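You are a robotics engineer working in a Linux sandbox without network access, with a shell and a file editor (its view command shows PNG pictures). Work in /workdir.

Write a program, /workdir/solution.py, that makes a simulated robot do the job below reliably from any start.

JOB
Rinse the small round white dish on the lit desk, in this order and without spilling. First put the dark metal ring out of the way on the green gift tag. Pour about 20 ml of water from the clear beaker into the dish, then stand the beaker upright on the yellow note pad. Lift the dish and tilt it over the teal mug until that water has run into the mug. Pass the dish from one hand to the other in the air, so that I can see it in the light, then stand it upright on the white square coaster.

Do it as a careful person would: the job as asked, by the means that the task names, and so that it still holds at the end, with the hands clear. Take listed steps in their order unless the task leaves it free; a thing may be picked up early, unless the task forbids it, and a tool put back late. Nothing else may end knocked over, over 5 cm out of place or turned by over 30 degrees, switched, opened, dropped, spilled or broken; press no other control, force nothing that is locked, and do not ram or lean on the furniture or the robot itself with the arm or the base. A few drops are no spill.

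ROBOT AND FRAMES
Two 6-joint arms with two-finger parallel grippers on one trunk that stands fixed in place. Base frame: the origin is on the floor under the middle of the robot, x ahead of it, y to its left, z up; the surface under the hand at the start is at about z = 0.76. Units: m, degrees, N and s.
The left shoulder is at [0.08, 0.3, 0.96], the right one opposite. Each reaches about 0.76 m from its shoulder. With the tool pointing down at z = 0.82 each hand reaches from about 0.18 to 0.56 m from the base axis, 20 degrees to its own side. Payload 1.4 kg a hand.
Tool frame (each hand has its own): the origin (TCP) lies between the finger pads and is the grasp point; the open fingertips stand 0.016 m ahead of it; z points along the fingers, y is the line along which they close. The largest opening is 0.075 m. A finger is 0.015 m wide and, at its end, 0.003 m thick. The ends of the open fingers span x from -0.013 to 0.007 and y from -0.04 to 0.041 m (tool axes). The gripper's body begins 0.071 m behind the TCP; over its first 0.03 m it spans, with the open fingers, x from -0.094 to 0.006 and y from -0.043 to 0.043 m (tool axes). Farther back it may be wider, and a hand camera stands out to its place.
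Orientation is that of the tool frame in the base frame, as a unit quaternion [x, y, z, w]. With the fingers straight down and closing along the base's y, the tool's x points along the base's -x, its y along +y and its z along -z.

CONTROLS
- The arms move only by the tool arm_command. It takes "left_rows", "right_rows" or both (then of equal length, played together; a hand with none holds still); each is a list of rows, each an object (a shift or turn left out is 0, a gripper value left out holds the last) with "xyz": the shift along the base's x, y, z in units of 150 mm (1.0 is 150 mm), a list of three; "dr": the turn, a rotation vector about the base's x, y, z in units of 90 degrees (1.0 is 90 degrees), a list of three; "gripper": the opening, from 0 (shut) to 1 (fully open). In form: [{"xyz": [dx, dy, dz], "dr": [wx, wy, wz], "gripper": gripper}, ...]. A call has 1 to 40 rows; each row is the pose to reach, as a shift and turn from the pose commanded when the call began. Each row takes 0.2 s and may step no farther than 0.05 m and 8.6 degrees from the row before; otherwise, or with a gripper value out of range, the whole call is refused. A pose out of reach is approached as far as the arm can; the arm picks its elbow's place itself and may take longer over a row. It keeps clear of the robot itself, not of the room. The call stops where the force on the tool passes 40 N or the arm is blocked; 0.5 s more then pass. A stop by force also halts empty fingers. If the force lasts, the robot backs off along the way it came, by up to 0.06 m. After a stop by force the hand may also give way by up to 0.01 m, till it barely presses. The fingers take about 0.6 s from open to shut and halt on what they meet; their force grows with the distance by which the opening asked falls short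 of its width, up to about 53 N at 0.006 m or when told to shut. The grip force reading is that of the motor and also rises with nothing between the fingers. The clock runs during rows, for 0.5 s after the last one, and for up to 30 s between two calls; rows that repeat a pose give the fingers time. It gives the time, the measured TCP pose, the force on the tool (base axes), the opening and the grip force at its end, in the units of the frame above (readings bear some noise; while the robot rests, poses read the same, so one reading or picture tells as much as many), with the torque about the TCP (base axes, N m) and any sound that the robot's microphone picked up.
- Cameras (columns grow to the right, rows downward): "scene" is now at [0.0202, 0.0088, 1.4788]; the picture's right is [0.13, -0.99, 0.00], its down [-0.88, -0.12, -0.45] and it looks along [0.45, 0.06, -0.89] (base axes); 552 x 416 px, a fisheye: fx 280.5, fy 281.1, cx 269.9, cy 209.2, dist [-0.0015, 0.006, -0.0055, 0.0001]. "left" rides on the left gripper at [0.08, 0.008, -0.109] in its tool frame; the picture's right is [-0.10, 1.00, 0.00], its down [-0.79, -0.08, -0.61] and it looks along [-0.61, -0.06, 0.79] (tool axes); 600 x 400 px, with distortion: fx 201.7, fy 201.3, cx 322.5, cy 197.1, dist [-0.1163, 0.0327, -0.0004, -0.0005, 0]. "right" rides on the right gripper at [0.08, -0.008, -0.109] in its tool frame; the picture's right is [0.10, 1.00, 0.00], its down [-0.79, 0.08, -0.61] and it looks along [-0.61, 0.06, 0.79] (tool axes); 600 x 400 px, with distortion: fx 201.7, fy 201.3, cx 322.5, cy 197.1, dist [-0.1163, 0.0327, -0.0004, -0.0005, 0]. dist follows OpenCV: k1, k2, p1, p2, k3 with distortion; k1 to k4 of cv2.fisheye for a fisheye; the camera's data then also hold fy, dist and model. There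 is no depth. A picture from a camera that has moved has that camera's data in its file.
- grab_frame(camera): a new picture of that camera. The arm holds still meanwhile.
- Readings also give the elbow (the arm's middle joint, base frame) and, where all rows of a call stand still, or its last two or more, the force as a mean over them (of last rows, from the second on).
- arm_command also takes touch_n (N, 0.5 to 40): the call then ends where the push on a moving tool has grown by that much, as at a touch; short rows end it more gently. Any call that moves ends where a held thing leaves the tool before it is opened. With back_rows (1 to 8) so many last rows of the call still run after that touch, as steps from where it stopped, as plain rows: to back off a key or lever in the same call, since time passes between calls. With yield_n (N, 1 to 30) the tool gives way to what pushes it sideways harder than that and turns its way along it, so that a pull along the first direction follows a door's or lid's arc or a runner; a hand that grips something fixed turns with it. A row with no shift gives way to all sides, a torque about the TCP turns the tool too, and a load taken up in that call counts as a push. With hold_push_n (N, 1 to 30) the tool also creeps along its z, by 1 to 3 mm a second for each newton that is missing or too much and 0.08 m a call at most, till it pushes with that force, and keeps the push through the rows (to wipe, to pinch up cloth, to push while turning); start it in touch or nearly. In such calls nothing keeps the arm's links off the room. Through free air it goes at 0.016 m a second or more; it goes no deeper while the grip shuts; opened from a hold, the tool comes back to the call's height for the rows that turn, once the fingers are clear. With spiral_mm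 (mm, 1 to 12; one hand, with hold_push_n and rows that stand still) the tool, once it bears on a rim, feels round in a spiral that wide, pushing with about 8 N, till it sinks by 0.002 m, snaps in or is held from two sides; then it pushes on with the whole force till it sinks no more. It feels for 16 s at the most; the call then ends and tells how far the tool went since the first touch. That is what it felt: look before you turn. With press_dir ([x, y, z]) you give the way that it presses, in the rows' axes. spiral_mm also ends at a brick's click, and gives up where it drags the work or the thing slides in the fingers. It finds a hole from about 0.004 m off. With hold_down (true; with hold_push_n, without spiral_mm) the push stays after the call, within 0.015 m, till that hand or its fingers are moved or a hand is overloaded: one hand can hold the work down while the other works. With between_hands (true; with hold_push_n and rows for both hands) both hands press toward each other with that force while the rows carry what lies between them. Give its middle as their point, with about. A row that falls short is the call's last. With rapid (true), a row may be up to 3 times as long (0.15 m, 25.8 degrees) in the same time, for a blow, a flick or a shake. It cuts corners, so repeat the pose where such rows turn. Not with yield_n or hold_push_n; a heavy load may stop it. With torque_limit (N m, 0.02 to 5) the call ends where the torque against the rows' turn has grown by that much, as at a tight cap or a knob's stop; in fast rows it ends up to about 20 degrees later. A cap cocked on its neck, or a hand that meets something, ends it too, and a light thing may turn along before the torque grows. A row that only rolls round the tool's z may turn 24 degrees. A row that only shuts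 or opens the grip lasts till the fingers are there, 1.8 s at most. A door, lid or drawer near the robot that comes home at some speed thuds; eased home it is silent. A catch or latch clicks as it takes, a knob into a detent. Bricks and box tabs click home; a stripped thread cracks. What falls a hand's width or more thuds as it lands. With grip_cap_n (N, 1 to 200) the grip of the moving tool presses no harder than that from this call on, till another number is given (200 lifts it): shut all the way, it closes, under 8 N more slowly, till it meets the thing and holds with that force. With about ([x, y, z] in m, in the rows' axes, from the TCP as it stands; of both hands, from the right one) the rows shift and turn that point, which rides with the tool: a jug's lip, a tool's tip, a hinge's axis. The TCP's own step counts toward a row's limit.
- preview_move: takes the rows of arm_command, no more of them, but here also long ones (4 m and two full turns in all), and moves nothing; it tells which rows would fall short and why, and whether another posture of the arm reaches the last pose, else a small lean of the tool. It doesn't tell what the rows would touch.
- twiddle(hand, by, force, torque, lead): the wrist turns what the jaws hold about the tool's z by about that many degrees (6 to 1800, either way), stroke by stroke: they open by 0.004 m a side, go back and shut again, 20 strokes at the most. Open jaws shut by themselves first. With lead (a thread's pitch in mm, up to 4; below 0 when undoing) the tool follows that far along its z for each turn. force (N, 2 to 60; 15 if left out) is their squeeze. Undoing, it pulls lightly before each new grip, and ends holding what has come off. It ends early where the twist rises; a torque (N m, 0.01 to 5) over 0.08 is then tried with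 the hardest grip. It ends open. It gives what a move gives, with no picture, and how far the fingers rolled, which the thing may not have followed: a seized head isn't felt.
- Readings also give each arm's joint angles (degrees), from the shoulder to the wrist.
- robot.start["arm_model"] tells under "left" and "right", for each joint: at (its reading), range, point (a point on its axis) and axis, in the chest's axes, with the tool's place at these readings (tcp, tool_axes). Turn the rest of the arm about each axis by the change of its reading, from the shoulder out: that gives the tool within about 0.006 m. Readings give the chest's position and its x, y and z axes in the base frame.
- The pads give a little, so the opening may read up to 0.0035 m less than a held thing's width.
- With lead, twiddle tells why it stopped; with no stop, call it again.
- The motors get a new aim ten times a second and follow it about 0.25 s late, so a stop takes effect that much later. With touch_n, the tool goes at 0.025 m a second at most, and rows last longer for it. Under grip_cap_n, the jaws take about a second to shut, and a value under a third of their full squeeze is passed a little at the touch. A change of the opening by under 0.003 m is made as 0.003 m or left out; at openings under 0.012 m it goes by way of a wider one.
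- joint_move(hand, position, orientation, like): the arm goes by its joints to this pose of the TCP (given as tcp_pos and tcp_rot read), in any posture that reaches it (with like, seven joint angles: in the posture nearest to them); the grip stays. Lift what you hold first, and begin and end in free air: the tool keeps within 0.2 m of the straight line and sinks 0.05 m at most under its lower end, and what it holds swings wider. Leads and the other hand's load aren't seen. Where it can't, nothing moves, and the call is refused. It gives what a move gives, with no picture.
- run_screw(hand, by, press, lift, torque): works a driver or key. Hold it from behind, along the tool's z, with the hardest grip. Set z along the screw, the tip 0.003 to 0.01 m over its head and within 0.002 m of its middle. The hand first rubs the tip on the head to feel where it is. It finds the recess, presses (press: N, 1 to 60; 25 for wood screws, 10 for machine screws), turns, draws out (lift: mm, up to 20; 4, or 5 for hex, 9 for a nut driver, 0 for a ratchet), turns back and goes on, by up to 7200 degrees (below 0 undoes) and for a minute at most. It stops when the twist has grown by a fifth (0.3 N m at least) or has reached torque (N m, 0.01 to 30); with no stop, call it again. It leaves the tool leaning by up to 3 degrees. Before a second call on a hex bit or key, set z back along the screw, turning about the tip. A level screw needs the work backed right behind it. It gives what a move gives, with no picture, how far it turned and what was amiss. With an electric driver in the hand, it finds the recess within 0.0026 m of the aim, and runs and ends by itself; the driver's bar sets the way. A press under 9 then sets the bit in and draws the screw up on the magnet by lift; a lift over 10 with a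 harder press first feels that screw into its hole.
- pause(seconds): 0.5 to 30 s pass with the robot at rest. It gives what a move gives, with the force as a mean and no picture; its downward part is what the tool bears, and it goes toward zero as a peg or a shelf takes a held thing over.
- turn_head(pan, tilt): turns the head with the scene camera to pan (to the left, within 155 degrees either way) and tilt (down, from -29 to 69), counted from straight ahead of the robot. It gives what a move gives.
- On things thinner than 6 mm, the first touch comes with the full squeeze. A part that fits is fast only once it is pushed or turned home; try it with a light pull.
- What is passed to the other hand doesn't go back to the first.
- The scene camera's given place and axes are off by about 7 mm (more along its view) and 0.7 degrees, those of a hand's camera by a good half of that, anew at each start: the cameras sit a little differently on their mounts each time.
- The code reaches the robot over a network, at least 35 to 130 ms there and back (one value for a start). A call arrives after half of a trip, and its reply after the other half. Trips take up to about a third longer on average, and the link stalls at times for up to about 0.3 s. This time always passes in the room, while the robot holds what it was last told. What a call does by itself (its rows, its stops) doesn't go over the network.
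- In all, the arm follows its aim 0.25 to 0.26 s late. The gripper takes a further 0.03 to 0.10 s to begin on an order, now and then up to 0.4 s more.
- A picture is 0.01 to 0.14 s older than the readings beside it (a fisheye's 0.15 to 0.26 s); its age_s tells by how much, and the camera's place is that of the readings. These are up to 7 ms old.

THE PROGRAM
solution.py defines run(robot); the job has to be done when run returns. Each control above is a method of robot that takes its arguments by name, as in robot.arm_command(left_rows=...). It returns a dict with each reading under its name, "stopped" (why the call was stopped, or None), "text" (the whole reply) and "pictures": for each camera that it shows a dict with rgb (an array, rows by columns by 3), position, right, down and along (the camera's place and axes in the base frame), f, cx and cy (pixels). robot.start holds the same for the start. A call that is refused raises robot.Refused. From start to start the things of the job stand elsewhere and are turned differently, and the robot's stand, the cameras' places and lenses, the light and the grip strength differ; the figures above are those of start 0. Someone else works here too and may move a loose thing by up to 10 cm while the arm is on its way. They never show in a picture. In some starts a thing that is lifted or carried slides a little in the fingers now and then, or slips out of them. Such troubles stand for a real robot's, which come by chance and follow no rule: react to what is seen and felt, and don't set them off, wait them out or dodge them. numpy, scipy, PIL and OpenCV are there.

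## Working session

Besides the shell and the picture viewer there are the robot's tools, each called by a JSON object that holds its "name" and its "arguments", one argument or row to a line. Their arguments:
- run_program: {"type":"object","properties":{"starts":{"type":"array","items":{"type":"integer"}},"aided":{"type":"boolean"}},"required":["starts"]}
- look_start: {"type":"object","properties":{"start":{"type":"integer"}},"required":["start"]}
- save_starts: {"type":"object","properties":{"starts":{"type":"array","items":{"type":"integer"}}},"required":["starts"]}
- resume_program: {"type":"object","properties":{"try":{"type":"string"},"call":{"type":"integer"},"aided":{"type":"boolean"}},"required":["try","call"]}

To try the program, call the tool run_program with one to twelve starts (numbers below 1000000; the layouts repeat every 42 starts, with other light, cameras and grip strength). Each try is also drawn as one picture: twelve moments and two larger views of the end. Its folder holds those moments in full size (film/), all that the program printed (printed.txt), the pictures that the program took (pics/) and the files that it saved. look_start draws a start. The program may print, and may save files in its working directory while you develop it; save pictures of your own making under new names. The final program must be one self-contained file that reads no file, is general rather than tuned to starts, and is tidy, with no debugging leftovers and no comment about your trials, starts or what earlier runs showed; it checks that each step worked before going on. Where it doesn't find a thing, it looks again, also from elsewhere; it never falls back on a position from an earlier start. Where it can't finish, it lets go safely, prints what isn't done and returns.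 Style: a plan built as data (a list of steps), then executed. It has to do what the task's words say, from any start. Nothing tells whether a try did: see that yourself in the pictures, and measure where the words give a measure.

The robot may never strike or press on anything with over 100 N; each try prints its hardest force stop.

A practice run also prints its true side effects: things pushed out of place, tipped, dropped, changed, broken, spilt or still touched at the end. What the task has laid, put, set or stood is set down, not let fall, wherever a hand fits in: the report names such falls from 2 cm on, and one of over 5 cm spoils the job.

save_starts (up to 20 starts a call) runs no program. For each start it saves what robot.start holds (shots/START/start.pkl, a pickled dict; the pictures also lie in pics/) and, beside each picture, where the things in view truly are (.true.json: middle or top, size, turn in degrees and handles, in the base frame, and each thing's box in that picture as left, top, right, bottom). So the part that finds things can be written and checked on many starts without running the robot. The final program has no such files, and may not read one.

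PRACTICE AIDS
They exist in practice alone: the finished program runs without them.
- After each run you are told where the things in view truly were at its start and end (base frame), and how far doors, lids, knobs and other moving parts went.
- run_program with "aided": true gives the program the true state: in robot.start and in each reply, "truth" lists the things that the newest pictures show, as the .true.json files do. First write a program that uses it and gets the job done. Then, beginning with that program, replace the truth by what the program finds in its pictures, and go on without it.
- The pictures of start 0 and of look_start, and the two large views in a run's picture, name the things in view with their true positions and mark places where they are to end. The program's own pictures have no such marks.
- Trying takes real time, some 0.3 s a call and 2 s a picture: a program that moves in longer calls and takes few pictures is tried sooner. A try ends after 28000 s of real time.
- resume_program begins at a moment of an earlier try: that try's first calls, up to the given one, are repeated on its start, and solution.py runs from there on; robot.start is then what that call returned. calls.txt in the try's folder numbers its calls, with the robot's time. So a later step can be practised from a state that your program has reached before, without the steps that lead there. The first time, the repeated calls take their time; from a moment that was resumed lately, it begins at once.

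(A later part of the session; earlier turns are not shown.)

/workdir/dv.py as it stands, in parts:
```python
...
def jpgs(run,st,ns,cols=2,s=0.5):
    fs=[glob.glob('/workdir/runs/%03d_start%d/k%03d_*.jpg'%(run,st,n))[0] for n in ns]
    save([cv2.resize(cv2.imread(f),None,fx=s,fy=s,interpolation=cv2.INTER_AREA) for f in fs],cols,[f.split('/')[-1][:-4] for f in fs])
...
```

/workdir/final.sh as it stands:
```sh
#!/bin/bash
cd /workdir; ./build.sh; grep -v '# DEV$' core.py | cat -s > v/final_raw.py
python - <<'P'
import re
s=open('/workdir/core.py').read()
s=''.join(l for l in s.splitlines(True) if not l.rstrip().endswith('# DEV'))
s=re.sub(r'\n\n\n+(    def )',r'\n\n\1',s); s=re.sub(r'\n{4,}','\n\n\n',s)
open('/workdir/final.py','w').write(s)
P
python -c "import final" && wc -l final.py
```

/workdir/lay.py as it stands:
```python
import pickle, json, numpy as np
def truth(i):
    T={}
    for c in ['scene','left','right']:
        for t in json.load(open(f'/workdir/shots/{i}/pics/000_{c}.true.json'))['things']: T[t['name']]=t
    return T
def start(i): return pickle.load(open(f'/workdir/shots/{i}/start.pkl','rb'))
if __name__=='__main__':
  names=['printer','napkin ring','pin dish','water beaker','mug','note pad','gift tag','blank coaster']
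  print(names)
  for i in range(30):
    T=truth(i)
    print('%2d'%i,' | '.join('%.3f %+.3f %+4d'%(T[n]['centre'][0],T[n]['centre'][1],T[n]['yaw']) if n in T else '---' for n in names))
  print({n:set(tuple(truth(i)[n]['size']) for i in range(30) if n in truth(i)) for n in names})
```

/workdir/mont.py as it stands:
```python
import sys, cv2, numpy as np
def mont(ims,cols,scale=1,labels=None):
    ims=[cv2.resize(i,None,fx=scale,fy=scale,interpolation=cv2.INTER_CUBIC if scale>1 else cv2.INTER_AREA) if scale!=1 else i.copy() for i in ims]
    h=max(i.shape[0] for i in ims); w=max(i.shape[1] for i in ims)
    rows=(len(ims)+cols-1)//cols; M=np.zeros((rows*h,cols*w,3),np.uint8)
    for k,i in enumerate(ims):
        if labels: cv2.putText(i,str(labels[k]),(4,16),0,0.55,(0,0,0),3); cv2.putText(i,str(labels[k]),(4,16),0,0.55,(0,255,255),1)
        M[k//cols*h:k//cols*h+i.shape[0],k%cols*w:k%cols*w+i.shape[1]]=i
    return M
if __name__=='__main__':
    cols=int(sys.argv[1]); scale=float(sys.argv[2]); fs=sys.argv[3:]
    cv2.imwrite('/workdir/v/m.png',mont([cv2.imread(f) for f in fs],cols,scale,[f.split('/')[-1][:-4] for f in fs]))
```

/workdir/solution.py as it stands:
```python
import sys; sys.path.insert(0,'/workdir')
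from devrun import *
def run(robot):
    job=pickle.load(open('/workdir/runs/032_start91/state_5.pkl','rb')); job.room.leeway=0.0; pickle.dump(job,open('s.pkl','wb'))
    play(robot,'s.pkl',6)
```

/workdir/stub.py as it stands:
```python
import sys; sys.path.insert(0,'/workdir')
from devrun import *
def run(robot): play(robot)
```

{"name": "resume_program", "arguments": {
  "try": "032_start91",
  "call": 88
}}

```text
start 91: the program ran to its end; ended at 333 s after 76 calls; force stops 0; side effects: none; picture: runs/040_start91/film.png
truly, at the start (base frame, m): napkin ring middle [0.42, 0.03, 0.773], turned -90.0 degrees; gift tag middle [0.66, 0.087, 0.761], turned -87.0 degrees; water beaker middle [0.42, 0.17, 0.815], turned -90.0 degrees; pin dish middle [0.42, 0.03, 0.773], turned -90.0 degrees; note pad middle [0.546, 0.097, 0.766], turned 92.0 degrees; mug middle [0.447, -0.12, 0.807], turned 90.0 degrees; blank coaster middle [0.615, -0.105, 0.762], turned 13.0 degrees; bookplate middle [0.5, -0.4, 0.761], turned -94.0 degrees; copy paper stack middle [0.537, 0.36, 0.776], turned -90.0 degrees; desk light switch middle [0.588, -0.158, 0.866], slid to 0.012 (shut 0.0, open 0.012); stapler head middle [0.468, -0.54, 0.808], turned to -0.0 degrees (shut 0.0, open 12.0); stapler middle [0.47, -0.54, 0.78], turned -90.0 degrees; desk top drawer middle [0.547, 0.223, 0.663], slid to 0.0 (shut 0.0, open 0.368); printer test page button middle [0.63, 0.465, 0.912], slid to -0.0 (shut 0.0, open 0.002); printer power button middle [0.63, 0.495, 0.912], slid to -0.0 (shut 0.0, open 0.002); printer middle [0.611, 0.36, 0.834], turned -90.0 degrees
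truly, at the end (base frame, m): napkin ring middle [0.662, 0.088, 0.77], turned -94.0 degrees; gift tag middle [0.66, 0.087, 0.761], turned -87.0 degrees; water beaker middle [0.549, 0.095, 0.827], turned -68.0 degrees; pin dish middle [0.596, -0.095, 0.777], turned -46.0 degrees; note pad middle [0.546, 0.097, 0.766], turned 92.0 degrees; mug middle [0.499, -0.056, 0.807], turned 89.0 degrees; blank coaster middle [0.615, -0.105, 0.762], turned 13.0 degrees; stapler head middle [0.468, -0.54, 0.808], turned to -0.0 degrees (shut 0.0, open 12.0); bookplate middle [0.5, -0.4, 0.761], turned -94.0 degrees; copy paper stack middle [0.537, 0.36, 0.776], turned -90.0 degrees; stapler middle [0.47, -0.54, 0.78], turned -90.0 degrees; printer test page button middle [0.63, 0.465, 0.912], slid to -0.0 (shut 0.0, open 0.002); printer power button middle [0.63, 0.495, 0.912], slid to -0.0 (shut 0.0, open 0.002); hole punch lever middle [0.487, -0.67, 0.883], turned to -0.0 degrees (shut 0.0, open 32.0); desk light switch middle [0.588, -0.158, 0.866], slid to 0.012 (shut 0.0, open 0.012); hole punch ram middle [0.51, -0.67, 0.797], slid to -0.0 (shut 0.0, open 0.016)
truly, parts that move: desk light switch slides from 0 (shut) to 12 (open) mm: 12 at the start, 12 to 12 on the way, 12 at the end; stapler head turns from 0 (shut) to 12 (open) degrees: -0 at the start, -0 to -0 on the way, -0 at the end; desk top drawer slides from 0 (shut) to 368 (open) mm: 0 at the start, 0 to 0 on the way, 0 at the end; printer test page button slides from 0 (shut) to 2 (open) mm: -0 at the start, -0 to -0 on the way, -0 at the end; printer power button slides from 0 (shut) to 2 (open) mm: -0 at the start, -0 to -0 on the way, -0 at the end; hole punch lever turns from 0 (shut) to 32 (open) degrees: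 -0 at the start, -0 to -0 on the way, -0 at the end; hole punch ram slides from 0 (shut) to 16 (open) mm: -0 at the start, -0 to -0 on the way, -0 at the end; desk middle drawer slides from 0 (shut) to 368 (open) mm: 0 at the start, 0 to 0 on the way, 0 at the end
Setback in 'stand the dish on the coaster': the coaster is not where it was.
```

```bash
cd /workdir; awk '/===== 8/,/===== 9/' runs/040_start91/log.txt | grep -vE "^drive|^survey|^look" | cut -c1-170
```

```text
===== 8 stand the dish on the coaster
  > k017_scene
set down dish [-0.0181  0.011   0.0064] 7.999999999999981 (array([[27.9498, 73.4399, 40.8949, 27.0885, 77.5197, 45.7979]]), array([10.1973]))
path left free 0.012
  > k018_left_held
held left dish score 0.06 moved [0. 0. 0.] [0. 0. 0.] gap 0.0047
  > k019_left_coaster
spot left coaster score 0.07 off [ 6.2  6.9 -3.7] sd [6.7 2.9 4.5]
  > k020_left_held
held left dish score 0.06 moved [0. 0. 0.] [0. 0. 0.] gap 0.0047
  > k021_left_coaster
spot left coaster score 0.19 off [39.   3.3  0.1] sd [7.1 0.8 3.8]
SETBACK stand the dish on the coaster the coaster is not where it was
path left free 0.009
desk [ 0.3444 -0.1995  0.0084] fit 0.84 [ 0.0003  0.302  -0.1723]
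  > k022_scene
  > k023_scene
set down dish [-0.0181  0.011   0.0064] 7.999999999999981 (array([[27.9415, 73.4567, 40.8632, 27.112 , 77.488 , 45.8284]]), array([10.1638]))
path left free 0.012
  > k024_left_held
held left dish score 0.16 moved [0. 0. 0.] [0. 0. 0.] gap 0.0047
  > k025_left_coaster
spot left coaster score 0.15 off [18.6  2.   5.2] sd [7.  1.  4.1]
  > k026_left_held
held left dish score 0.16 moved [0. 0. 0.] [0. 0. 0.] gap 0.0047
  > k027_left_coaster
spot left coaster score 0.16 off [32.2  0.6 -2.6] sd [7.  0.9 4. ]
hidden coaster 
  > k028_scene
  > k029_left_held
held left dish score 0.06 moved [0. 0. 0.] [0. 0. 0.] gap 0.0047
  > k030_left_coaster
spot left coaster score 0.00 off [0. 0. 0.] sd None
  > k031_left_held
held left dish score 0.06 moved [0. 0. 0.] [0. 0. 0.] gap 0.0047
  > k032_left_coaster
spot left coaster score 0.00 off [0. 0. 0.] sd None
hidden coaster 
  > k033_scene
grip left 0.02 -> 0.0197 0.1 [ 0.5863 -0.0624  0.794 ] [-3.6, 1.0, 1.1]
  > k034_left_dish
spot left dish score 0.90 off [-3.1  0.9  1.5] sd [3.4 0.9 2.4]
path left free 0.029
  > k035_scene
== state 8 after call 163 real 505s
===== 9 check that everything stands in its place
```

```bash
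cd /workdir && awk '/===== 7/,/===== 8/' runs/040_start91/log.txt | grep -E "held|spot|> k" | cut -c1-150; python - <<'E'
from dv import *
jpgs(40,91,[16,18,19,34],2,0.5)
E
```

```text
  > k012_scene
  > k013_right_held
held right dish score 0.77 moved [0. 0. 0.] [0. 0. 0.] gap 0.0054
  > k014_left_dish
spot left dish score 0.80 off [-1.5 -3.1 -1.6] sd [0.3 0.8 0.7]
  > k015_left_dish
spot left dish score 0.53 off [0.3 4.4 0.7] sd [0.3 1.3 0.4]
  > k016_left_held
held left dish score 0.76 moved [-1.3  0.3  2.9] [ 0.6 -6.1  0.6] gap 0.0047
```

View /workdir/v/m.png

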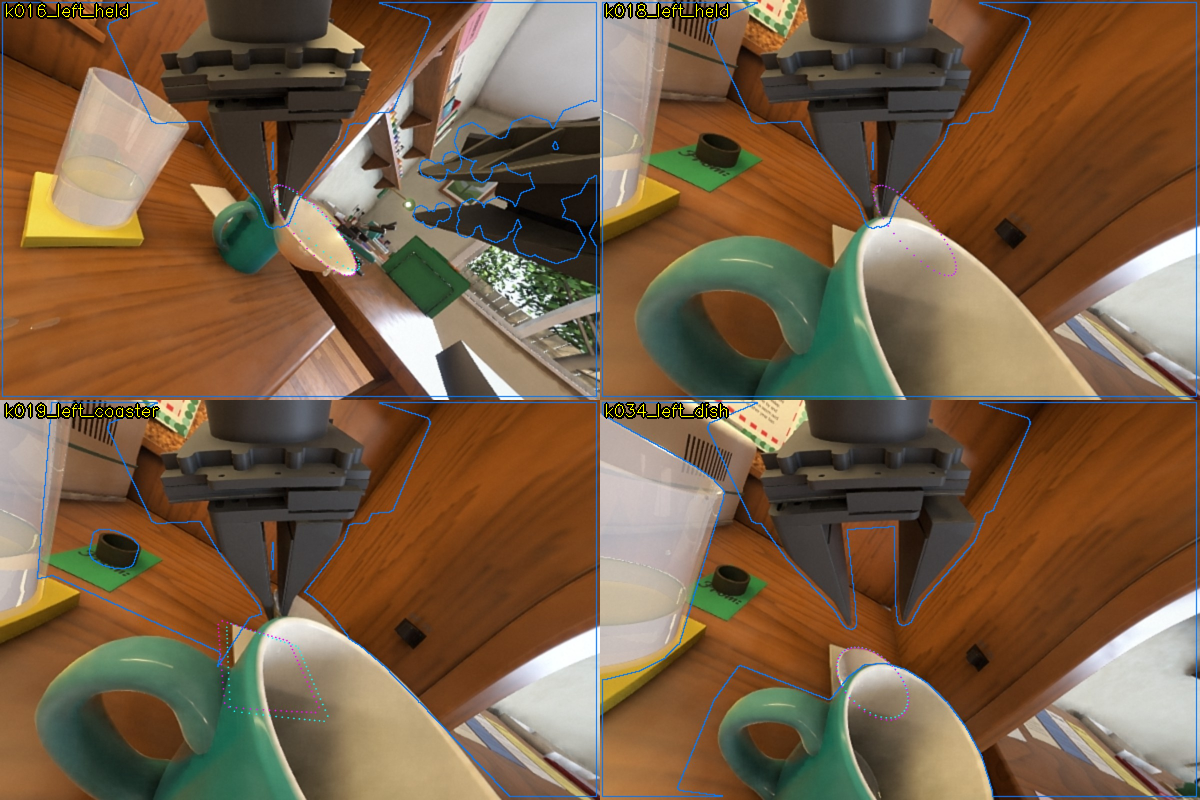

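```bash
cd /workdir && ./final.sh && cp final.py fallback_041.py && cp stub.py solution.py
```

```text
2045 final.py
```

{"name": "run_program", "arguments": {
  "starts": [128,129,131,134,135,138,141,142,145,146,150,155]
}}

```text
start 128: the program ran to its end; ended at 247 s after 132 calls; force stops 0; side effects: none; picture: runs/041_start128/film.png
truly, at the start (base frame, m): napkin ring middle [0.47, 0.03, 0.773], turned -90.0 degrees; gift tag middle [0.575, 0.047, 0.761], turned -19.0 degrees; water beaker middle [0.47, 0.17, 0.815], turned -90.0 degrees; pin dish middle [0.47, 0.03, 0.773], turned -90.0 degrees; note pad middle [0.565, 0.165, 0.766], turned -90.0 degrees; mug middle [0.52, -0.139, 0.807], turned 113.0 degrees; blank coaster middle [0.681, -0.097, 0.762], turned 6.0 degrees; bookplate middle [0.55, -0.4, 0.761], turned -94.0 degrees; copy paper stack middle [0.587, 0.36, 0.776], turned -90.0 degrees; stapler head middle [0.518, -0.54, 0.808], turned to -0.0 degrees (shut 0.0, open 12.0); desk light switch middle [0.638, -0.158, 0.866], slid to 0.012 (shut 0.0, open 0.012); stapler middle [0.52, -0.54, 0.78], turned -90.0 degrees; desk top drawer middle [0.597, 0.223, 0.663], slid to 0.0 (shut 0.0, open 0.368); printer test page button middle [0.68, 0.465, 0.912], slid to -0.0 (shut 0.0, open 0.002); printer power button middle [0.68, 0.495, 0.912], slid to -0.0 (shut 0.0, open 0.002); printer middle [0.661, 0.36, 0.834], turned -90.0 degrees
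truly, at the end (base frame, m): napkin ring middle [0.577, 0.046, 0.77], turned -75.0 degrees; gift tag middle [0.575, 0.047, 0.761], turned -19.0 degrees; water beaker middle [0.565, 0.166, 0.827], turned -91.0 degrees; pin dish middle [0.68, -0.097, 0.777], turned -21.0 degrees; note pad middle [0.565, 0.165, 0.766], turned -90.0 degrees; mug middle [0.52, -0.139, 0.807], turned 113.0 degrees; blank coaster middle [0.68, -0.096, 0.762], turned 6.0 degrees; stapler head middle [0.518, -0.54, 0.808], turned to -0.0 degrees (shut 0.0, open 12.0); bookplate middle [0.55, -0.4, 0.761], turned -94.0 degrees; copy paper stack middle [0.587, 0.36, 0.776], turned -90.0 degrees; stapler middle [0.52, -0.54, 0.78], turned -90.0 degrees; hole punch lever middle [0.537, -0.67, 0.883], turned to -0.0 degrees (shut 0.0, open 32.0); printer test page button middle [0.68, 0.465, 0.912], slid to -0.0 (shut 0.0, open 0.002); printer power button middle [0.68, 0.495, 0.912], slid to -0.0 (shut 0.0, open 0.002); desk light switch middle [0.638, -0.158, 0.866], slid to 0.012 (shut 0.0, open 0.012); hole punch ram middle [0.56, -0.67, 0.797], slid to -0.0 (shut 0.0, open 0.016)
truly, parts that move: stapler head turns from 0 (shut) to 12 (open) degrees: -0 at the start, -0 to -0 on the way, -0 at the end; desk light switch slides from 0 (shut) to 12 (open) mm: 12 at the start, 12 to 12 on the way, 12 at the end; desk top drawer slides from 0 (shut) to 368 (open) mm: 0 at the start, 0 to 0 on the way, 0 at the end; printer test page button slides from 0 (shut) to 2 (open) mm: -0 at the start, -0 to -0 on the way, -0 at the end; printer power button slides from 0 (shut) to 2 (open) mm: -0 at the start, -0 to -0 on the way, -0 at the end; hole punch lever turns from 0 (shut) to 32 (open) degrees: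 -0 at the start, -0 to -0 on the way, -0 at the end; hole punch ram slides from 0 (shut) to 16 (open) mm: -0 at the start, -0 to -0 on the way, -0 at the end; desk middle drawer slides from 0 (shut) to 368 (open) mm: 0 at the start, 0 to 0 on the way, 0 at the end

start 129: the program ran to its end; ended at 238 s after 130 calls; force stops 0; side effects: none; picture: runs/041_start129/film.png
truly, at the start (base frame, m): napkin ring middle [0.42, -0.02, 0.773], turned -90.0 degrees; gift tag middle [0.548, -0.009, 0.761], turned -70.0 degrees; water beaker middle [0.42, 0.12, 0.815], turned -90.0 degrees; pin dish middle [0.42, -0.02, 0.773], turned -90.0 degrees; note pad middle [0.515, 0.085, 0.766], turned 83.0 degrees; mug middle [0.401, -0.215, 0.807], turned -176.0 degrees; blank coaster middle [0.655, -0.022, 0.762], turned -179.0 degrees; copy paper stack middle [0.537, 0.31, 0.776], turned -90.0 degrees; desk light switch middle [0.588, -0.208, 0.866], slid to 0.012 (shut 0.0, open 0.012); bookplate middle [0.5, -0.45, 0.761], turned -94.0 degrees; printer test page button middle [0.63, 0.415, 0.912], slid to -0.0 (shut 0.0, open 0.002); printer power button middle [0.63, 0.445, 0.912], slid to -0.0 (shut 0.0, open 0.002); desk top drawer middle [0.547, 0.173, 0.663], slid to 0.0 (shut 0.0, open 0.368); printer middle [0.611, 0.31, 0.834], turned -90.0 degrees; stapler head middle [0.468, -0.59, 0.808], turned to -0.0 degrees (shut 0.0, open 12.0); stapler middle [0.47, -0.59, 0.78], turned -90.0 degrees
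truly, at the end (base frame, m): napkin ring middle [0.553, -0.005, 0.77], turned -90.0 degrees; gift tag middle [0.548, -0.009, 0.761], turned -70.0 degrees; water beaker middle [0.517, 0.085, 0.827], turned -57.0 degrees; pin dish middle [0.657, -0.023, 0.777], turned 170.0 degrees; note pad middle [0.515, 0.085, 0.766], turned 83.0 degrees; mug middle [0.401, -0.215, 0.807], turned -176.0 degrees; blank coaster middle [0.654, -0.023, 0.762], turned -179.0 degrees; bookplate middle [0.5, -0.45, 0.761], turned -94.0 degrees; copy paper stack middle [0.537, 0.31, 0.776], turned -90.0 degrees; stapler head middle [0.468, -0.59, 0.808], turned to -0.0 degrees (shut 0.0, open 12.0); printer test page button middle [0.63, 0.415, 0.912], slid to -0.0 (shut 0.0, open 0.002); stapler middle [0.47, -0.59, 0.78], turned -90.0 degrees; desk light switch middle [0.588, -0.208, 0.866], slid to 0.012 (shut 0.0, open 0.012); printer power button middle [0.63, 0.445, 0.912], slid to -0.0 (shut 0.0, open 0.002); hole punch lever middle [0.487, -0.72, 0.883], turned to -0.0 degrees (shut 0.0, open 32.0); printer middle [0.611, 0.31, 0.834], turned -90.0 degrees
truly, parts that move: desk light switch slides from 0 (shut) to 12 (open) mm: 12 at the start, 12 to 12 on the way, 12 at the end; printer test page button slides from 0 (shut) to 2 (open) mm: -0 at the start, -0 to -0 on the way, -0 at the end; printer power button slides from 0 (shut) to 2 (open) mm: -0 at the start, -0 to -0 on the way, -0 at the end; desk top drawer slides from 0 (shut) to 368 (open) mm: 0 at the start, 0 to 0 on the way, 0 at the end; stapler head turns from 0 (shut) to 12 (open) degrees: -0 at the start, -0 to -0 on the way, -0 at the end; desk middle drawer slides from 0 (shut) to 368 (open) mm: 0 at the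 start, 0 to 0 on the way, 0 at the end; hole punch lever turns from 0 (shut) to 32 (open) degrees: -0 at the start, -0 to -0 on the way, -0 at the end; hole punch ram slides from 0 (shut) to 16 (open) mm: -0 at the start, -0 to -0 on the way, -0 at the end

start 131: the program ran to its end; ended at 283 s after 140 calls; force stops 0; side effects: none; picture: runs/041_start131/film.png
truly, at the start (base frame, m): napkin ring middle [0.42, 0.03, 0.773], turned -90.0 degrees; gift tag middle [0.638, 0.092, 0.761], turned -115.0 degrees; water beaker middle [0.42, 0.134, 0.815], turned -99.0 degrees; pin dish middle [0.42, 0.03, 0.773], turned -90.0 degrees; note pad middle [0.535, 0.081, 0.766], turned 1.0 degrees; mug middle [0.481, -0.133, 0.807], turned 132.0 degrees; blank coaster middle [0.612, -0.062, 0.762], turned -179.0 degrees; copy paper stack middle [0.537, 0.36, 0.776], turned -90.0 degrees; bookplate middle [0.5, -0.4, 0.761], turned -94.0 degrees; desk light switch middle [0.588, -0.158, 0.866], slid to 0.012 (shut 0.0, open 0.012); stapler head middle [0.468, -0.54, 0.808], turned to -0.0 degrees (shut 0.0, open 12.0); desk top drawer middle [0.547, 0.223, 0.663], slid to 0.0 (shut 0.0, open 0.368); stapler middle [0.47, -0.54, 0.78], turned -90.0 degrees; printer test page button middle [0.63, 0.465, 0.912], slid to -0.0 (shut 0.0, open 0.002); printer power button middle [0.63, 0.495, 0.912], slid to -0.0 (shut 0.0, open 0.002); printer middle [0.611, 0.36, 0.834], turned -90.0 degrees
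truly, at the end (base frame, m): napkin ring middle [0.64, 0.092, 0.77], turned -114.0 degrees; gift tag middle [0.638, 0.092, 0.761], turned -115.0 degrees; water beaker middle [0.537, 0.081, 0.827], turned -130.0 degrees; pin dish middle [0.613, -0.061, 0.777], turned -5.0 degrees; note pad middle [0.535, 0.081, 0.766], turned 1.0 degrees; mug middle [0.481, -0.133, 0.807], turned 132.0 degrees; blank coaster middle [0.612, -0.062, 0.762], turned -179.0 degrees; stapler head middle [0.468, -0.54, 0.808], turned to -0.0 degrees (shut 0.0, open 12.0); bookplate middle [0.5, -0.4, 0.761], turned -94.0 degrees; stapler middle [0.47, -0.54, 0.78], turned -90.0 degrees; copy paper stack middle [0.537, 0.36, 0.776], turned -90.0 degrees; printer test page button middle [0.63, 0.465, 0.912], slid to -0.0 (shut 0.0, open 0.002); hole punch lever middle [0.487, -0.67, 0.883], turned to -0.0 degrees (shut 0.0, open 32.0); printer power button middle [0.63, 0.495, 0.912], slid to -0.0 (shut 0.0, open 0.002); desk light switch middle [0.588, -0.158, 0.866], slid to 0.012 (shut 0.0, open 0.012); hole punch ram middle [0.51, -0.67, 0.797], slid to -0.0 (shut 0.0, open 0.016)
truly, parts that move: desk light switch slides from 0 (shut) to 12 (open) mm: 12 at the start, 12 to 12 on the way, 12 at the end; stapler head turns from 0 (shut) to 12 (open) degrees: -0 at the start, -0 to -0 on the way, -0 at the end; desk top drawer slides from 0 (shut) to 368 (open) mm: 0 at the start, 0 to 0 on the way, 0 at the end; printer test page button slides from 0 (shut) to 2 (open) mm: -0 at the start, -0 to -0 on the way, -0 at the end; printer power button slides from 0 (shut) to 2 (open) mm: -0 at the start, -0 to -0 on the way, -0 at the end; hole punch lever turns from 0 (shut) to 32 (open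) degrees: -0 at the start, -0 to -0 on the way, -0 at the end; hole punch ram slides from 0 (shut) to 16 (open) mm: -0 at the start, -0 to -0 on the way, -0 at the end; desk middle drawer slides from 0 (shut) to 368 (open) mm: 0 at the start, 0 to 0 on the way, 0 at the end

start 134: the program ran to its end; ended at 251 s after 131 calls; force stops 0; side effects: none; picture: runs/041_start134/film.png
truly, at the start (base frame, m): napkin ring middle [0.42, -0.02, 0.773], turned -90.0 degrees; gift tag middle [0.624, 0.044, 0.761], turned 66.0 degrees; water beaker middle [0.42, 0.12, 0.815], turned -90.0 degrees; pin dish middle [0.42, -0.02, 0.773], turned -90.0 degrees; note pad middle [0.515, 0.115, 0.766], turned -90.0 degrees; mug middle [0.427, -0.179, 0.807], turned -130.0 degrees; blank coaster middle [0.614, -0.087, 0.762], turned -101.0 degrees; copy paper stack middle [0.537, 0.31, 0.776], turned -90.0 degrees; desk light switch middle [0.588, -0.208, 0.866], slid to 0.012 (shut 0.0, open 0.012); bookplate middle [0.5, -0.45, 0.761], turned -94.0 degrees; printer test page button middle [0.63, 0.415, 0.912], slid to -0.0 (shut 0.0, open 0.002); printer power button middle [0.63, 0.445, 0.912], slid to -0.0 (shut 0.0, open 0.002); desk top drawer middle [0.547, 0.173, 0.663], slid to 0.0 (shut 0.0, open 0.368); printer middle [0.611, 0.31, 0.834], turned -90.0 degrees; stapler head middle [0.468, -0.59, 0.808], turned to -0.0 degrees (shut 0.0, open 12.0); stapler middle [0.47, -0.59, 0.78], turned -90.0 degrees
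truly, at the end (base frame, m): napkin ring middle [0.626, 0.045, 0.77], turned -89.0 degrees; gift tag middle [0.624, 0.044, 0.761], turned 66.0 degrees; water beaker middle [0.517, 0.117, 0.827], turned -49.0 degrees; pin dish middle [0.615, -0.089, 0.777], turned 12.0 degrees; note pad middle [0.515, 0.115, 0.766], turned -90.0 degrees; mug middle [0.427, -0.179, 0.807], turned -130.0 degrees; blank coaster middle [0.614, -0.087, 0.762], turned -101.0 degrees; bookplate middle [0.5, -0.45, 0.761], turned -94.0 degrees; copy paper stack middle [0.537, 0.31, 0.776], turned -90.0 degrees; stapler head middle [0.468, -0.59, 0.808], turned to -0.0 degrees (shut 0.0, open 12.0); printer test page button middle [0.63, 0.415, 0.912], slid to -0.0 (shut 0.0, open 0.002); stapler middle [0.47, -0.59, 0.78], turned -90.0 degrees; desk light switch middle [0.588, -0.208, 0.866], slid to 0.012 (shut 0.0, open 0.012); printer power button middle [0.63, 0.445, 0.912], slid to -0.0 (shut 0.0, open 0.002); hole punch lever middle [0.487, -0.72, 0.883], turned to -0.0 degrees (shut 0.0, open 32.0); printer middle [0.611, 0.31, 0.834], turned -90.0 degrees
truly, parts that move: desk light switch slides from 0 (shut) to 12 (open) mm: 12 at the start, 12 to 12 on the way, 12 at the end; printer test page button slides from 0 (shut) to 2 (open) mm: -0 at the start, -0 to -0 on the way, -0 at the end; printer power button slides from 0 (shut) to 2 (open) mm: -0 at the start, -0 to -0 on the way, -0 at the end; desk top drawer slides from 0 (shut) to 368 (open) mm: 0 at the start, 0 to 0 on the way, 0 at the end; stapler head turns from 0 (shut) to 12 (open) degrees: -0 at the start, -0 to -0 on the way, -0 at the end; desk middle drawer slides from 0 (shut) to 368 (open) mm: 0 at the start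, 0 to 0 on the way, 0 at the end; hole punch ram slides from 0 (shut) to 16 (open) mm: -0 at the start, -0 to -0 on the way, -0 at the end; hole punch lever turns from 0 (shut) to 32 (open) degrees: -0 at the start, -0 to -0 on the way, -0 at the end

start 135: the program ran to its end; ended at 263 s after 140 calls; force stops 0; side effects: none; picture: runs/041_start135/film.png
truly, at the start (base frame, m): napkin ring middle [0.42, -0.02, 0.773], turned -90.0 degrees; gift tag middle [0.563, 0.012, 0.761], turned 110.0 degrees; water beaker middle [0.405, 0.078, 0.815], turned 5.0 degrees; pin dish middle [0.42, -0.02, 0.773], turned -90.0 degrees; note pad middle [0.515, 0.115, 0.766], turned -90.0 degrees; mug middle [0.451, -0.17, 0.807], turned 109.0 degrees; blank coaster middle [0.592, -0.087, 0.762], turned 5.0 degrees; copy paper stack middle [0.537, 0.31, 0.776], turned -90.0 degrees; desk light switch middle [0.588, -0.208, 0.866], slid to 0.012 (shut 0.0, open 0.012); bookplate middle [0.5, -0.45, 0.761], turned -94.0 degrees; printer power button middle [0.63, 0.445, 0.912], slid to -0.0 (shut 0.0, open 0.002); desk top drawer middle [0.547, 0.173, 0.663], slid to 0.0 (shut 0.0, open 0.368); printer middle [0.611, 0.31, 0.834], turned -90.0 degrees; stapler head middle [0.468, -0.59, 0.808], turned to -0.0 degrees (shut 0.0, open 12.0); stapler middle [0.47, -0.59, 0.78], turned -90.0 degrees; folded glasses middle [0.43, 0.61, 0.781], turned -140.0 degrees
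truly, at the end (base frame, m): napkin ring middle [0.575, 0.016, 0.77], turned -89.0 degrees; gift tag middle [0.563, 0.012, 0.761], turned 110.0 degrees; water beaker middle [0.516, 0.114, 0.827], turned 47.0 degrees; pin dish middle [0.591, -0.088, 0.777], turned -6.0 degrees; note pad middle [0.515, 0.115, 0.766], turned -90.0 degrees; mug middle [0.451, -0.17, 0.807], turned 109.0 degrees; blank coaster middle [0.592, -0.087, 0.762], turned 5.0 degrees; bookplate middle [0.5, -0.45, 0.761], turned -94.0 degrees; copy paper stack middle [0.537, 0.31, 0.776], turned -90.0 degrees; stapler head middle [0.468, -0.59, 0.808], turned to -0.0 degrees (shut 0.0, open 12.0); printer test page button middle [0.63, 0.415, 0.912], slid to -0.0 (shut 0.0, open 0.002); stapler middle [0.47, -0.59, 0.78], turned -90.0 degrees; desk light switch middle [0.588, -0.208, 0.866], slid to 0.012 (shut 0.0, open 0.012); printer power button middle [0.63, 0.445, 0.912], slid to -0.0 (shut 0.0, open 0.002); hole punch lever middle [0.487, -0.72, 0.883], turned to -0.0 degrees (shut 0.0, open 32.0); printer middle [0.611, 0.31, 0.834], turned -90.0 degrees
truly, parts that move: desk light switch slides from 0 (shut) to 12 (open) mm: 12 at the start, 12 to 12 on the way, 12 at the end; printer power button slides from 0 (shut) to 2 (open) mm: -0 at the start, -0 to -0 on the way, -0 at the end; desk top drawer slides from 0 (shut) to 368 (open) mm: 0 at the start, 0 to 0 on the way, 0 at the end; stapler head turns from 0 (shut) to 12 (open) degrees: -0 at the start, -0 to -0 on the way, -0 at the end; hole punch lever turns from 0 (shut) to 32 (open) degrees: -0 at the start, -0 to -0 on the way, -0 at the end; printer test page button slides from 0 (shut) to 2 (open) mm: -0 at the start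, -0 to -0 on the way, -0 at the end; hole punch ram slides from 0 (shut) to 16 (open) mm: -0 at the start, -0 to -0 on the way, -0 at the end; desk middle drawer slides from 0 (shut) to 368 (open) mm: 0 at the start, 0 to 0 on the way, 0 at the end

start 138: the program ran to its end; ended at 238 s after 129 calls; force stops 0; side effects: none; picture: runs/041_start138/film.png
truly, at the start (base frame, m): napkin ring middle [0.42, -0.07, 0.773], turned -90.0 degrees; gift tag middle [0.651, -0.004, 0.761], turned -114.0 degrees; water beaker middle [0.381, 0.029, 0.815], turned 1.0 degrees; pin dish middle [0.42, -0.07, 0.773], turned -90.0 degrees; note pad middle [0.515, 0.065, 0.766], turned -90.0 degrees; mug middle [0.399, -0.246, 0.807], turned 79.0 degrees; blank coaster middle [0.583, -0.166, 0.762], turned -133.0 degrees; copy paper stack middle [0.537, 0.26, 0.776], turned -90.0 degrees; printer test page button middle [0.63, 0.365, 0.912], slid to -0.0 (shut 0.0, open 0.002); printer power button middle [0.63, 0.395, 0.912], slid to -0.0 (shut 0.0, open 0.002); folded glasses middle [0.43, 0.56, 0.781], turned -140.0 degrees; bookplate middle [0.5, -0.5, 0.761], turned -94.0 degrees; printer middle [0.611, 0.26, 0.834], turned -90.0 degrees; computer power button middle [0.488, 0.6, 0.874], slid to -0.0 (shut 0.0, open 0.002); desk top drawer middle [0.547, 0.123, 0.663], slid to 0.0 (shut 0.0, open 0.368); printer toner lid middle [0.758, 0.26, 0.914], turned to -0.0 degrees (shut 0.0, open 80.0)
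truly, at the end (base frame, m): napkin ring middle [0.654, -0.004, 0.77], turned -111.0 degrees; gift tag middle [0.651, -0.004, 0.761], turned -114.0 degrees; water beaker middle [0.516, 0.065, 0.827], turned 53.0 degrees; pin dish middle [0.584, -0.17, 0.777], turned 6.0 degrees; note pad middle [0.515, 0.065, 0.766], turned -90.0 degrees; mug middle [0.457, -0.224, 0.807], turned 77.0 degrees; blank coaster middle [0.582, -0.165, 0.762], turned -133.0 degrees; bookplate middle [0.5, -0.5, 0.761], turned -94.0 degrees; copy paper stack middle [0.537, 0.26, 0.776], turned -90.0 degrees; desk light switch middle [0.588, -0.258, 0.866], slid to 0.012 (shut 0.0, open 0.012); printer test page button middle [0.63, 0.365, 0.912], slid to -0.0 (shut 0.0, open 0.002); printer power button middle [0.63, 0.395, 0.912], slid to -0.0 (shut 0.0, open 0.002); stapler head middle [0.468, -0.64, 0.808], turned to -0.0 degrees (shut 0.0, open 12.0); stapler middle [0.47, -0.64, 0.78], turned -90.0 degrees; printer middle [0.611, 0.26, 0.834], turned -90.0 degrees
truly, parts that move: printer test page button slides from 0 (shut) to 2 (open) mm: -0 at the start, -0 to -0 on the way, -0 at the end; printer power button slides from 0 (shut) to 2 (open) mm: -0 at the start, -0 to -0 on the way, -0 at the end; computer power button slides from 0 (shut) to 2 (open) mm: -0 at the start, -0 to -0 on the way, -0 at the end; desk top drawer slides from 0 (shut) to 368 (open) mm: 0 at the start, 0 to 0 on the way, 0 at the end; printer toner lid turns from 0 (shut) to 80 (open) degrees: -0 at the start, -0 to -0 on the way, -0 at the end; stapler head turns from 0 (shut) to 12 (open) degrees: -0 at the start, -0 to -0 on the way, -0 at the end; desk light switch slides from 0 (shut) to 12 (open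) mm: 12 at the start, 12 to 12 on the way, 12 at the end; desk middle drawer slides from 0 (shut) to 368 (open) mm: 0 at the start, 0 to 0 on the way, 0 at the end

start 141: the program ran to its end; ended at 241 s after 134 calls; force stops 0; side effects: none; picture: runs/041_start141/film.png
truly, at the start (base frame, m): napkin ring middle [0.47, -0.02, 0.773], turned -90.0 degrees; gift tag middle [0.695, -0.048, 0.761], turned -166.0 degrees; water beaker middle [0.459, 0.07, 0.815], turned 1.0 degrees; pin dish middle [0.47, -0.02, 0.773], turned -90.0 degrees; note pad middle [0.565, 0.115, 0.766], turned -90.0 degrees; mug middle [0.426, -0.162, 0.807], turned -76.0 degrees; blank coaster middle [0.599, -0.073, 0.762], turned -80.0 degrees; copy paper stack middle [0.587, 0.31, 0.776], turned -90.0 degrees; bookplate middle [0.55, -0.45, 0.761], turned -94.0 degrees; desk light switch middle [0.638, -0.208, 0.866], slid to 0.012 (shut 0.0, open 0.012); printer test page button middle [0.68, 0.415, 0.912], slid to -0.0 (shut 0.0, open 0.002); printer power button middle [0.68, 0.445, 0.912], slid to -0.0 (shut 0.0, open 0.002); stapler head middle [0.518, -0.59, 0.808], turned to -0.0 degrees (shut 0.0, open 12.0); desk top drawer middle [0.597, 0.173, 0.663], slid to 0.0 (shut 0.0, open 0.368); stapler middle [0.52, -0.59, 0.78], turned -90.0 degrees; folded glasses middle [0.48, 0.61, 0.781], turned -140.0 degrees
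truly, at the end (base frame, m): napkin ring middle [0.699, -0.046, 0.77], turned -85.0 degrees; gift tag middle [0.695, -0.048, 0.761], turned -166.0 degrees; water beaker middle [0.567, 0.114, 0.827], turned 25.0 degrees; pin dish middle [0.602, -0.072, 0.777], turned 174.0 degrees; note pad middle [0.565, 0.115, 0.766], turned -90.0 degrees; mug middle [0.426, -0.162, 0.807], turned -76.0 degrees; blank coaster middle [0.599, -0.073, 0.762], turned -80.0 degrees; bookplate middle [0.55, -0.45, 0.761], turned -94.0 degrees; stapler head middle [0.518, -0.59, 0.808], turned to -0.0 degrees (shut 0.0, open 12.0); copy paper stack middle [0.587, 0.31, 0.776], turned -90.0 degrees; stapler middle [0.52, -0.59, 0.78], turned -90.0 degrees; printer test page button middle [0.68, 0.415, 0.912], slid to -0.0 (shut 0.0, open 0.002); printer power button middle [0.68, 0.445, 0.912], slid to -0.0 (shut 0.0, open 0.002); hole punch lever middle [0.537, -0.72, 0.883], turned to -0.0 degrees (shut 0.0, open 32.0)
truly, parts that move: desk light switch slides from 0 (shut) to 12 (open) mm: 12 at the start, 12 to 12 on the way, 12 at the end; printer test page button slides from 0 (shut) to 2 (open) mm: -0 at the start, -0 to -0 on the way, -0 at the end; printer power button slides from 0 (shut) to 2 (open) mm: -0 at the start, -0 to -0 on the way, -0 at the end; stapler head turns from 0 (shut) to 12 (open) degrees: -0 at the start, -0 to -0 on the way, -0 at the end; desk top drawer slides from 0 (shut) to 368 (open) mm: 0 at the start, 0 to 0 on the way, 0 at the end; computer power button slides from 0 (shut) to 2 (open) mm: -0 at the start, -0 to -0 on the way, -0 at the end; hole punch lever turns from 0 (shut) to 32 (open) degrees: -0 at the start, -0 to -0 on the way, -0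 at the end; desk middle drawer slides from 0 (shut) to 368 (open) mm: 0 at the start, 0 to 0 on the way, 0 at the end

start 142: the program ran to its end; ended at 234 s after 132 calls; force stops 0; side effects: none; picture: runs/041_start142/film.png
truly, at the start (base frame, m): napkin ring middle [0.42, 0.03, 0.773], turned -90.0 degrees; gift tag middle [0.54, 0.085, 0.761], turned -90.0 degrees; water beaker middle [0.398, 0.13, 0.815], turned -14.0 degrees; pin dish middle [0.42, 0.03, 0.773], turned -90.0 degrees; note pad middle [0.515, 0.165, 0.766], turned -90.0 degrees; mug middle [0.4, -0.087, 0.807], turned -23.0 degrees; blank coaster middle [0.58, -0.086, 0.762], turned -18.0 degrees; copy paper stack middle [0.537, 0.36, 0.776], turned -90.0 degrees; bookplate middle [0.5, -0.4, 0.761], turned -94.0 degrees; desk light switch middle [0.588, -0.158, 0.866], slid to 0.012 (shut 0.0, open 0.012); stapler head middle [0.468, -0.54, 0.808], turned to -0.0 degrees (shut 0.0, open 12.0); stapler middle [0.47, -0.54, 0.78], turned -90.0 degrees; desk top drawer middle [0.547, 0.223, 0.663], slid to 0.0 (shut 0.0, open 0.368); printer test page button middle [0.63, 0.465, 0.912], slid to -0.0 (shut 0.0, open 0.002); printer power button middle [0.63, 0.495, 0.912], slid to -0.0 (shut 0.0, open 0.002); printer middle [0.611, 0.36, 0.834], turned -90.0 degrees
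truly, at the end (base frame, m): napkin ring middle [0.544, 0.088, 0.77], turned -50.0 degrees; gift tag middle [0.54, 0.085, 0.761], turned -90.0 degrees; water beaker middle [0.517, 0.165, 0.827], turned 32.0 degrees; pin dish middle [0.584, -0.071, 0.777], turned 140.0 degrees; note pad middle [0.515, 0.165, 0.766], turned -90.0 degrees; mug middle [0.4, -0.087, 0.807], turned -23.0 degrees; blank coaster middle [0.58, -0.086, 0.762], turned -19.0 degrees; stapler head middle [0.468, -0.54, 0.808], turned to -0.0 degrees (shut 0.0, open 12.0); bookplate middle [0.5, -0.4, 0.761], turned -94.0 degrees; stapler middle [0.47, -0.54, 0.78], turned -90.0 degrees; copy paper stack middle [0.537, 0.36, 0.776], turned -90.0 degrees; hole punch lever middle [0.487, -0.67, 0.883], turned to -0.0 degrees (shut 0.0, open 32.0); printer test page button middle [0.63, 0.465, 0.912], slid to -0.0 (shut 0.0, open 0.002); printer power button middle [0.63, 0.495, 0.912], slid to -0.0 (shut 0.0, open 0.002); hole punch ram middle [0.51, -0.67, 0.797], slid to -0.0 (shut 0.0, open 0.016); hole punch middle [0.5, -0.67, 0.791], turned -90.0 degrees
truly, parts that move: desk light switch slides from 0 (shut) to 12 (open) mm: 12 at the start, 12 to 12 on the way, 12 at the end; stapler head turns from 0 (shut) to 12 (open) degrees: -0 at the start, -0 to -0 on the way, -0 at the end; desk top drawer slides from 0 (shut) to 368 (open) mm: 0 at the start, 0 to 0 on the way, 0 at the end; printer test page button slides from 0 (shut) to 2 (open) mm: -0 at the start, -0 to -0 on the way, -0 at the end; printer power button slides from 0 (shut) to 2 (open) mm: -0 at the start, -0 to -0 on the way, -0 at the end; hole punch lever turns from 0 (shut) to 32 (open) degrees: -0 at the start, -0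 to -0 on the way, -0 at the end; hole punch ram slides from 0 (shut) to 16 (open) mm: -0 at the start, -0 to -0 on the way, -0 at the end; desk middle drawer slides from 0 (shut) to 368 (open) mm: 0 at the start, 0 to 0 on the way, 0 at the end

start 145: the program ran to its end; ended at 251 s after 140 calls; force stops 0; side effects: none; picture: runs/041_start145/film.png
truly, at the start (base frame, m): napkin ring middle [0.47, -0.02, 0.773], turned -90.0 degrees; gift tag middle [0.593, -0.014, 0.761], turned 99.0 degrees; water beaker middle [0.436, 0.085, 0.815], turned 101.0 degrees; pin dish middle [0.47, -0.02, 0.773], turned -90.0 degrees; note pad middle [0.565, 0.115, 0.766], turned -90.0 degrees; mug middle [0.447, -0.177, 0.807], turned 128.0 degrees; blank coaster middle [0.711, 0.002, 0.762], turned -66.0 degrees; copy paper stack middle [0.587, 0.31, 0.776], turned -90.0 degrees; bookplate middle [0.55, -0.45, 0.761], turned -94.0 degrees; desk light switch middle [0.638, -0.208, 0.866], slid to 0.012 (shut 0.0, open 0.012); printer test page button middle [0.68, 0.415, 0.912], slid to -0.0 (shut 0.0, open 0.002); printer power button middle [0.68, 0.445, 0.912], slid to -0.0 (shut 0.0, open 0.002); stapler head middle [0.518, -0.59, 0.808], turned to -0.0 degrees (shut 0.0, open 12.0); desk top drawer middle [0.597, 0.173, 0.663], slid to 0.0 (shut 0.0, open 0.368); stapler middle [0.52, -0.59, 0.78], turned -90.0 degrees; folded glasses middle [0.48, 0.61, 0.781], turned -140.0 degrees
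truly, at the end (base frame, m): napkin ring middle [0.597, -0.013, 0.77], turned -95.0 degrees; gift tag middle [0.593, -0.014, 0.761], turned 99.0 degrees; water beaker middle [0.567, 0.115, 0.827], turned 102.0 degrees; pin dish middle [0.698, -0.002, 0.777], turned 164.0 degrees; note pad middle [0.565, 0.115, 0.766], turned -90.0 degrees; mug middle [0.447, -0.177, 0.807], turned 128.0 degrees; blank coaster middle [0.711, 0.002, 0.762], turned -66.0 degrees; bookplate middle [0.55, -0.45, 0.761], turned -94.0 degrees; stapler head middle [0.518, -0.59, 0.808], turned to -0.0 degrees (shut 0.0, open 12.0); copy paper stack middle [0.587, 0.31, 0.776], turned -90.0 degrees; stapler middle [0.52, -0.59, 0.78], turned -90.0 degrees; desk light switch middle [0.638, -0.208, 0.866], slid to 0.012 (shut 0.0, open 0.012); printer test page button middle [0.68, 0.415, 0.912], slid to -0.0 (shut 0.0, open 0.002); printer power button middle [0.68, 0.445, 0.912], slid to -0.0 (shut 0.0, open 0.002); hole punch lever middle [0.537, -0.72, 0.883], turned to -0.0 degrees (shut 0.0, open 32.0)
truly, parts that move: desk light switch slides from 0 (shut) to 12 (open) mm: 12 at the start, 12 to 12 on the way, 12 at the end; printer test page button slides from 0 (shut) to 2 (open) mm: -0 at the start, -0 to -0 on the way, -0 at the end; printer power button slides from 0 (shut) to 2 (open) mm: -0 at the start, -0 to -0 on the way, -0 at the end; stapler head turns from 0 (shut) to 12 (open) degrees: -0 at the start, -0 to -0 on the way, -0 at the end; desk top drawer slides from 0 (shut) to 368 (open) mm: 0 at the start, 0 to 0 on the way, 0 at the end; computer power button slides from 0 (shut) to 2 (open) mm: -0 at the start, -0 to -0 on the way, -0 at the end; hole punch lever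 turns from 0 (shut) to 32 (open) degrees: -0 at the start, -0 to -0 on the way, -0 at the end; desk middle drawer slides from 0 (shut) to 368 (open) mm: 0 at the start, 0 to 0 on the way, 0 at the end

start 146: the program ran to its end; ended at 251 s after 129 calls; force stops 0; side effects: none; picture: runs/041_start146/film.png
truly, at the start (base frame, m): napkin ring middle [0.47, 0.03, 0.773], turned -90.0 degrees; gift tag middle [0.64, 0.027, 0.761], turned 14.0 degrees; water beaker middle [0.47, 0.17, 0.815], turned -90.0 degrees; pin dish middle [0.47, 0.03, 0.773], turned -90.0 degrees; note pad middle [0.565, 0.165, 0.766], turned -90.0 degrees; mug middle [0.495, -0.088, 0.807], turned 84.0 degrees; blank coaster middle [0.613, -0.106, 0.762], turned 5.0 degrees; bookplate middle [0.55, -0.4, 0.761], turned -94.0 degrees; copy paper stack middle [0.587, 0.36, 0.776], turned -90.0 degrees; stapler head middle [0.518, -0.54, 0.808], turned to -0.0 degrees (shut 0.0, open 12.0); desk light switch middle [0.638, -0.158, 0.866], slid to 0.012 (shut 0.0, open 0.012); stapler middle [0.52, -0.54, 0.78], turned -90.0 degrees; desk top drawer middle [0.597, 0.223, 0.663], slid to 0.0 (shut 0.0, open 0.368); printer test page button middle [0.68, 0.465, 0.912], slid to -0.0 (shut 0.0, open 0.002); printer power button middle [0.68, 0.495, 0.912], slid to -0.0 (shut 0.0, open 0.002); printer middle [0.661, 0.36, 0.834], turned -90.0 degrees
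truly, at the end (base frame, m): napkin ring middle [0.643, 0.027, 0.77], turned -82.0 degrees; gift tag middle [0.64, 0.027, 0.761], turned 14.0 degrees; water beaker middle [0.566, 0.165, 0.827], turned -67.0 degrees; pin dish middle [0.599, -0.095, 0.777], turned -39.0 degrees; note pad middle [0.565, 0.165, 0.766], turned -90.0 degrees; mug middle [0.495, -0.088, 0.807], turned 84.0 degrees; blank coaster middle [0.613, -0.105, 0.762], turned 4.0 degrees; stapler head middle [0.518, -0.54, 0.808], turned to -0.0 degrees (shut 0.0, open 12.0); bookplate middle [0.55, -0.4, 0.761], turned -94.0 degrees; stapler middle [0.52, -0.54, 0.78], turned -90.0 degrees; copy paper stack middle [0.587, 0.36, 0.776], turned -90.0 degrees; hole punch lever middle [0.537, -0.67, 0.883], turned to -0.0 degrees (shut 0.0, open 32.0); printer test page button middle [0.68, 0.465, 0.912], slid to -0.0 (shut 0.0, open 0.002); desk light switch middle [0.638, -0.158, 0.866], slid to 0.012 (shut 0.0, open 0.012); hole punch ram middle [0.56, -0.67, 0.797], slid to -0.0 (shut 0.0, open 0.016)
truly, parts that move: stapler head turns from 0 (shut) to 12 (open) degrees: -0 at the start, -0 to -0 on the way, -0 at the end; desk light switch slides from 0 (shut) to 12 (open) mm: 12 at the start, 12 to 12 on the way, 12 at the end; desk top drawer slides from 0 (shut) to 368 (open) mm: 0 at the start, 0 to 0 on the way, 0 at the end; printer test page button slides from 0 (shut) to 2 (open) mm: -0 at the start, -0 to -0 on the way, -0 at the end; printer power button slides from 0 (shut) to 2 (open) mm: -0 at the start, -0 to -0 on the way, -0 at the end; hole punch lever turns from 0 (shut) to 32 (open) degrees: -0 at the start, -0 to -0 on the way, -0 at the end; desk middle drawer slides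 from 0 (shut) to 368 (open) mm: 0 at the start, 0 to 0 on the way, 0 at the end; hole punch ram slides from 0 (shut) to 16 (open) mm: -0 at the start, -0 to -0 on the way, -0 at the end

start 150: the program ran to its end; ended at 254 s after 138 calls; force stops 0; side effects: none; picture: runs/041_start150/film.png
truly, at the start (base frame, m): napkin ring middle [0.42, -0.02, 0.773], turned -90.0 degrees; gift tag middle [0.645, 0.076, 0.761], turned -174.0 degrees; water beaker middle [0.398, 0.071, 0.815], turned 1.0 degrees; pin dish middle [0.42, -0.02, 0.773], turned -90.0 degrees; note pad middle [0.541, 0.019, 0.766], turned -71.0 degrees; mug middle [0.388, -0.189, 0.807], turned 61.0 degrees; blank coaster middle [0.63, -0.143, 0.762], turned -46.0 degrees; copy paper stack middle [0.537, 0.31, 0.776], turned -90.0 degrees; desk light switch middle [0.588, -0.208, 0.866], slid to 0.012 (shut 0.0, open 0.012); bookplate middle [0.5, -0.45, 0.761], turned -94.0 degrees; printer test page button middle [0.63, 0.415, 0.912], slid to -0.0 (shut 0.0, open 0.002); printer power button middle [0.63, 0.445, 0.912], slid to -0.0 (shut 0.0, open 0.002); desk top drawer middle [0.547, 0.173, 0.663], slid to 0.0 (shut 0.0, open 0.368); printer middle [0.611, 0.31, 0.834], turned -90.0 degrees; stapler head middle [0.468, -0.59, 0.808], turned to -0.0 degrees (shut 0.0, open 12.0); stapler middle [0.47, -0.59, 0.78], turned -90.0 degrees
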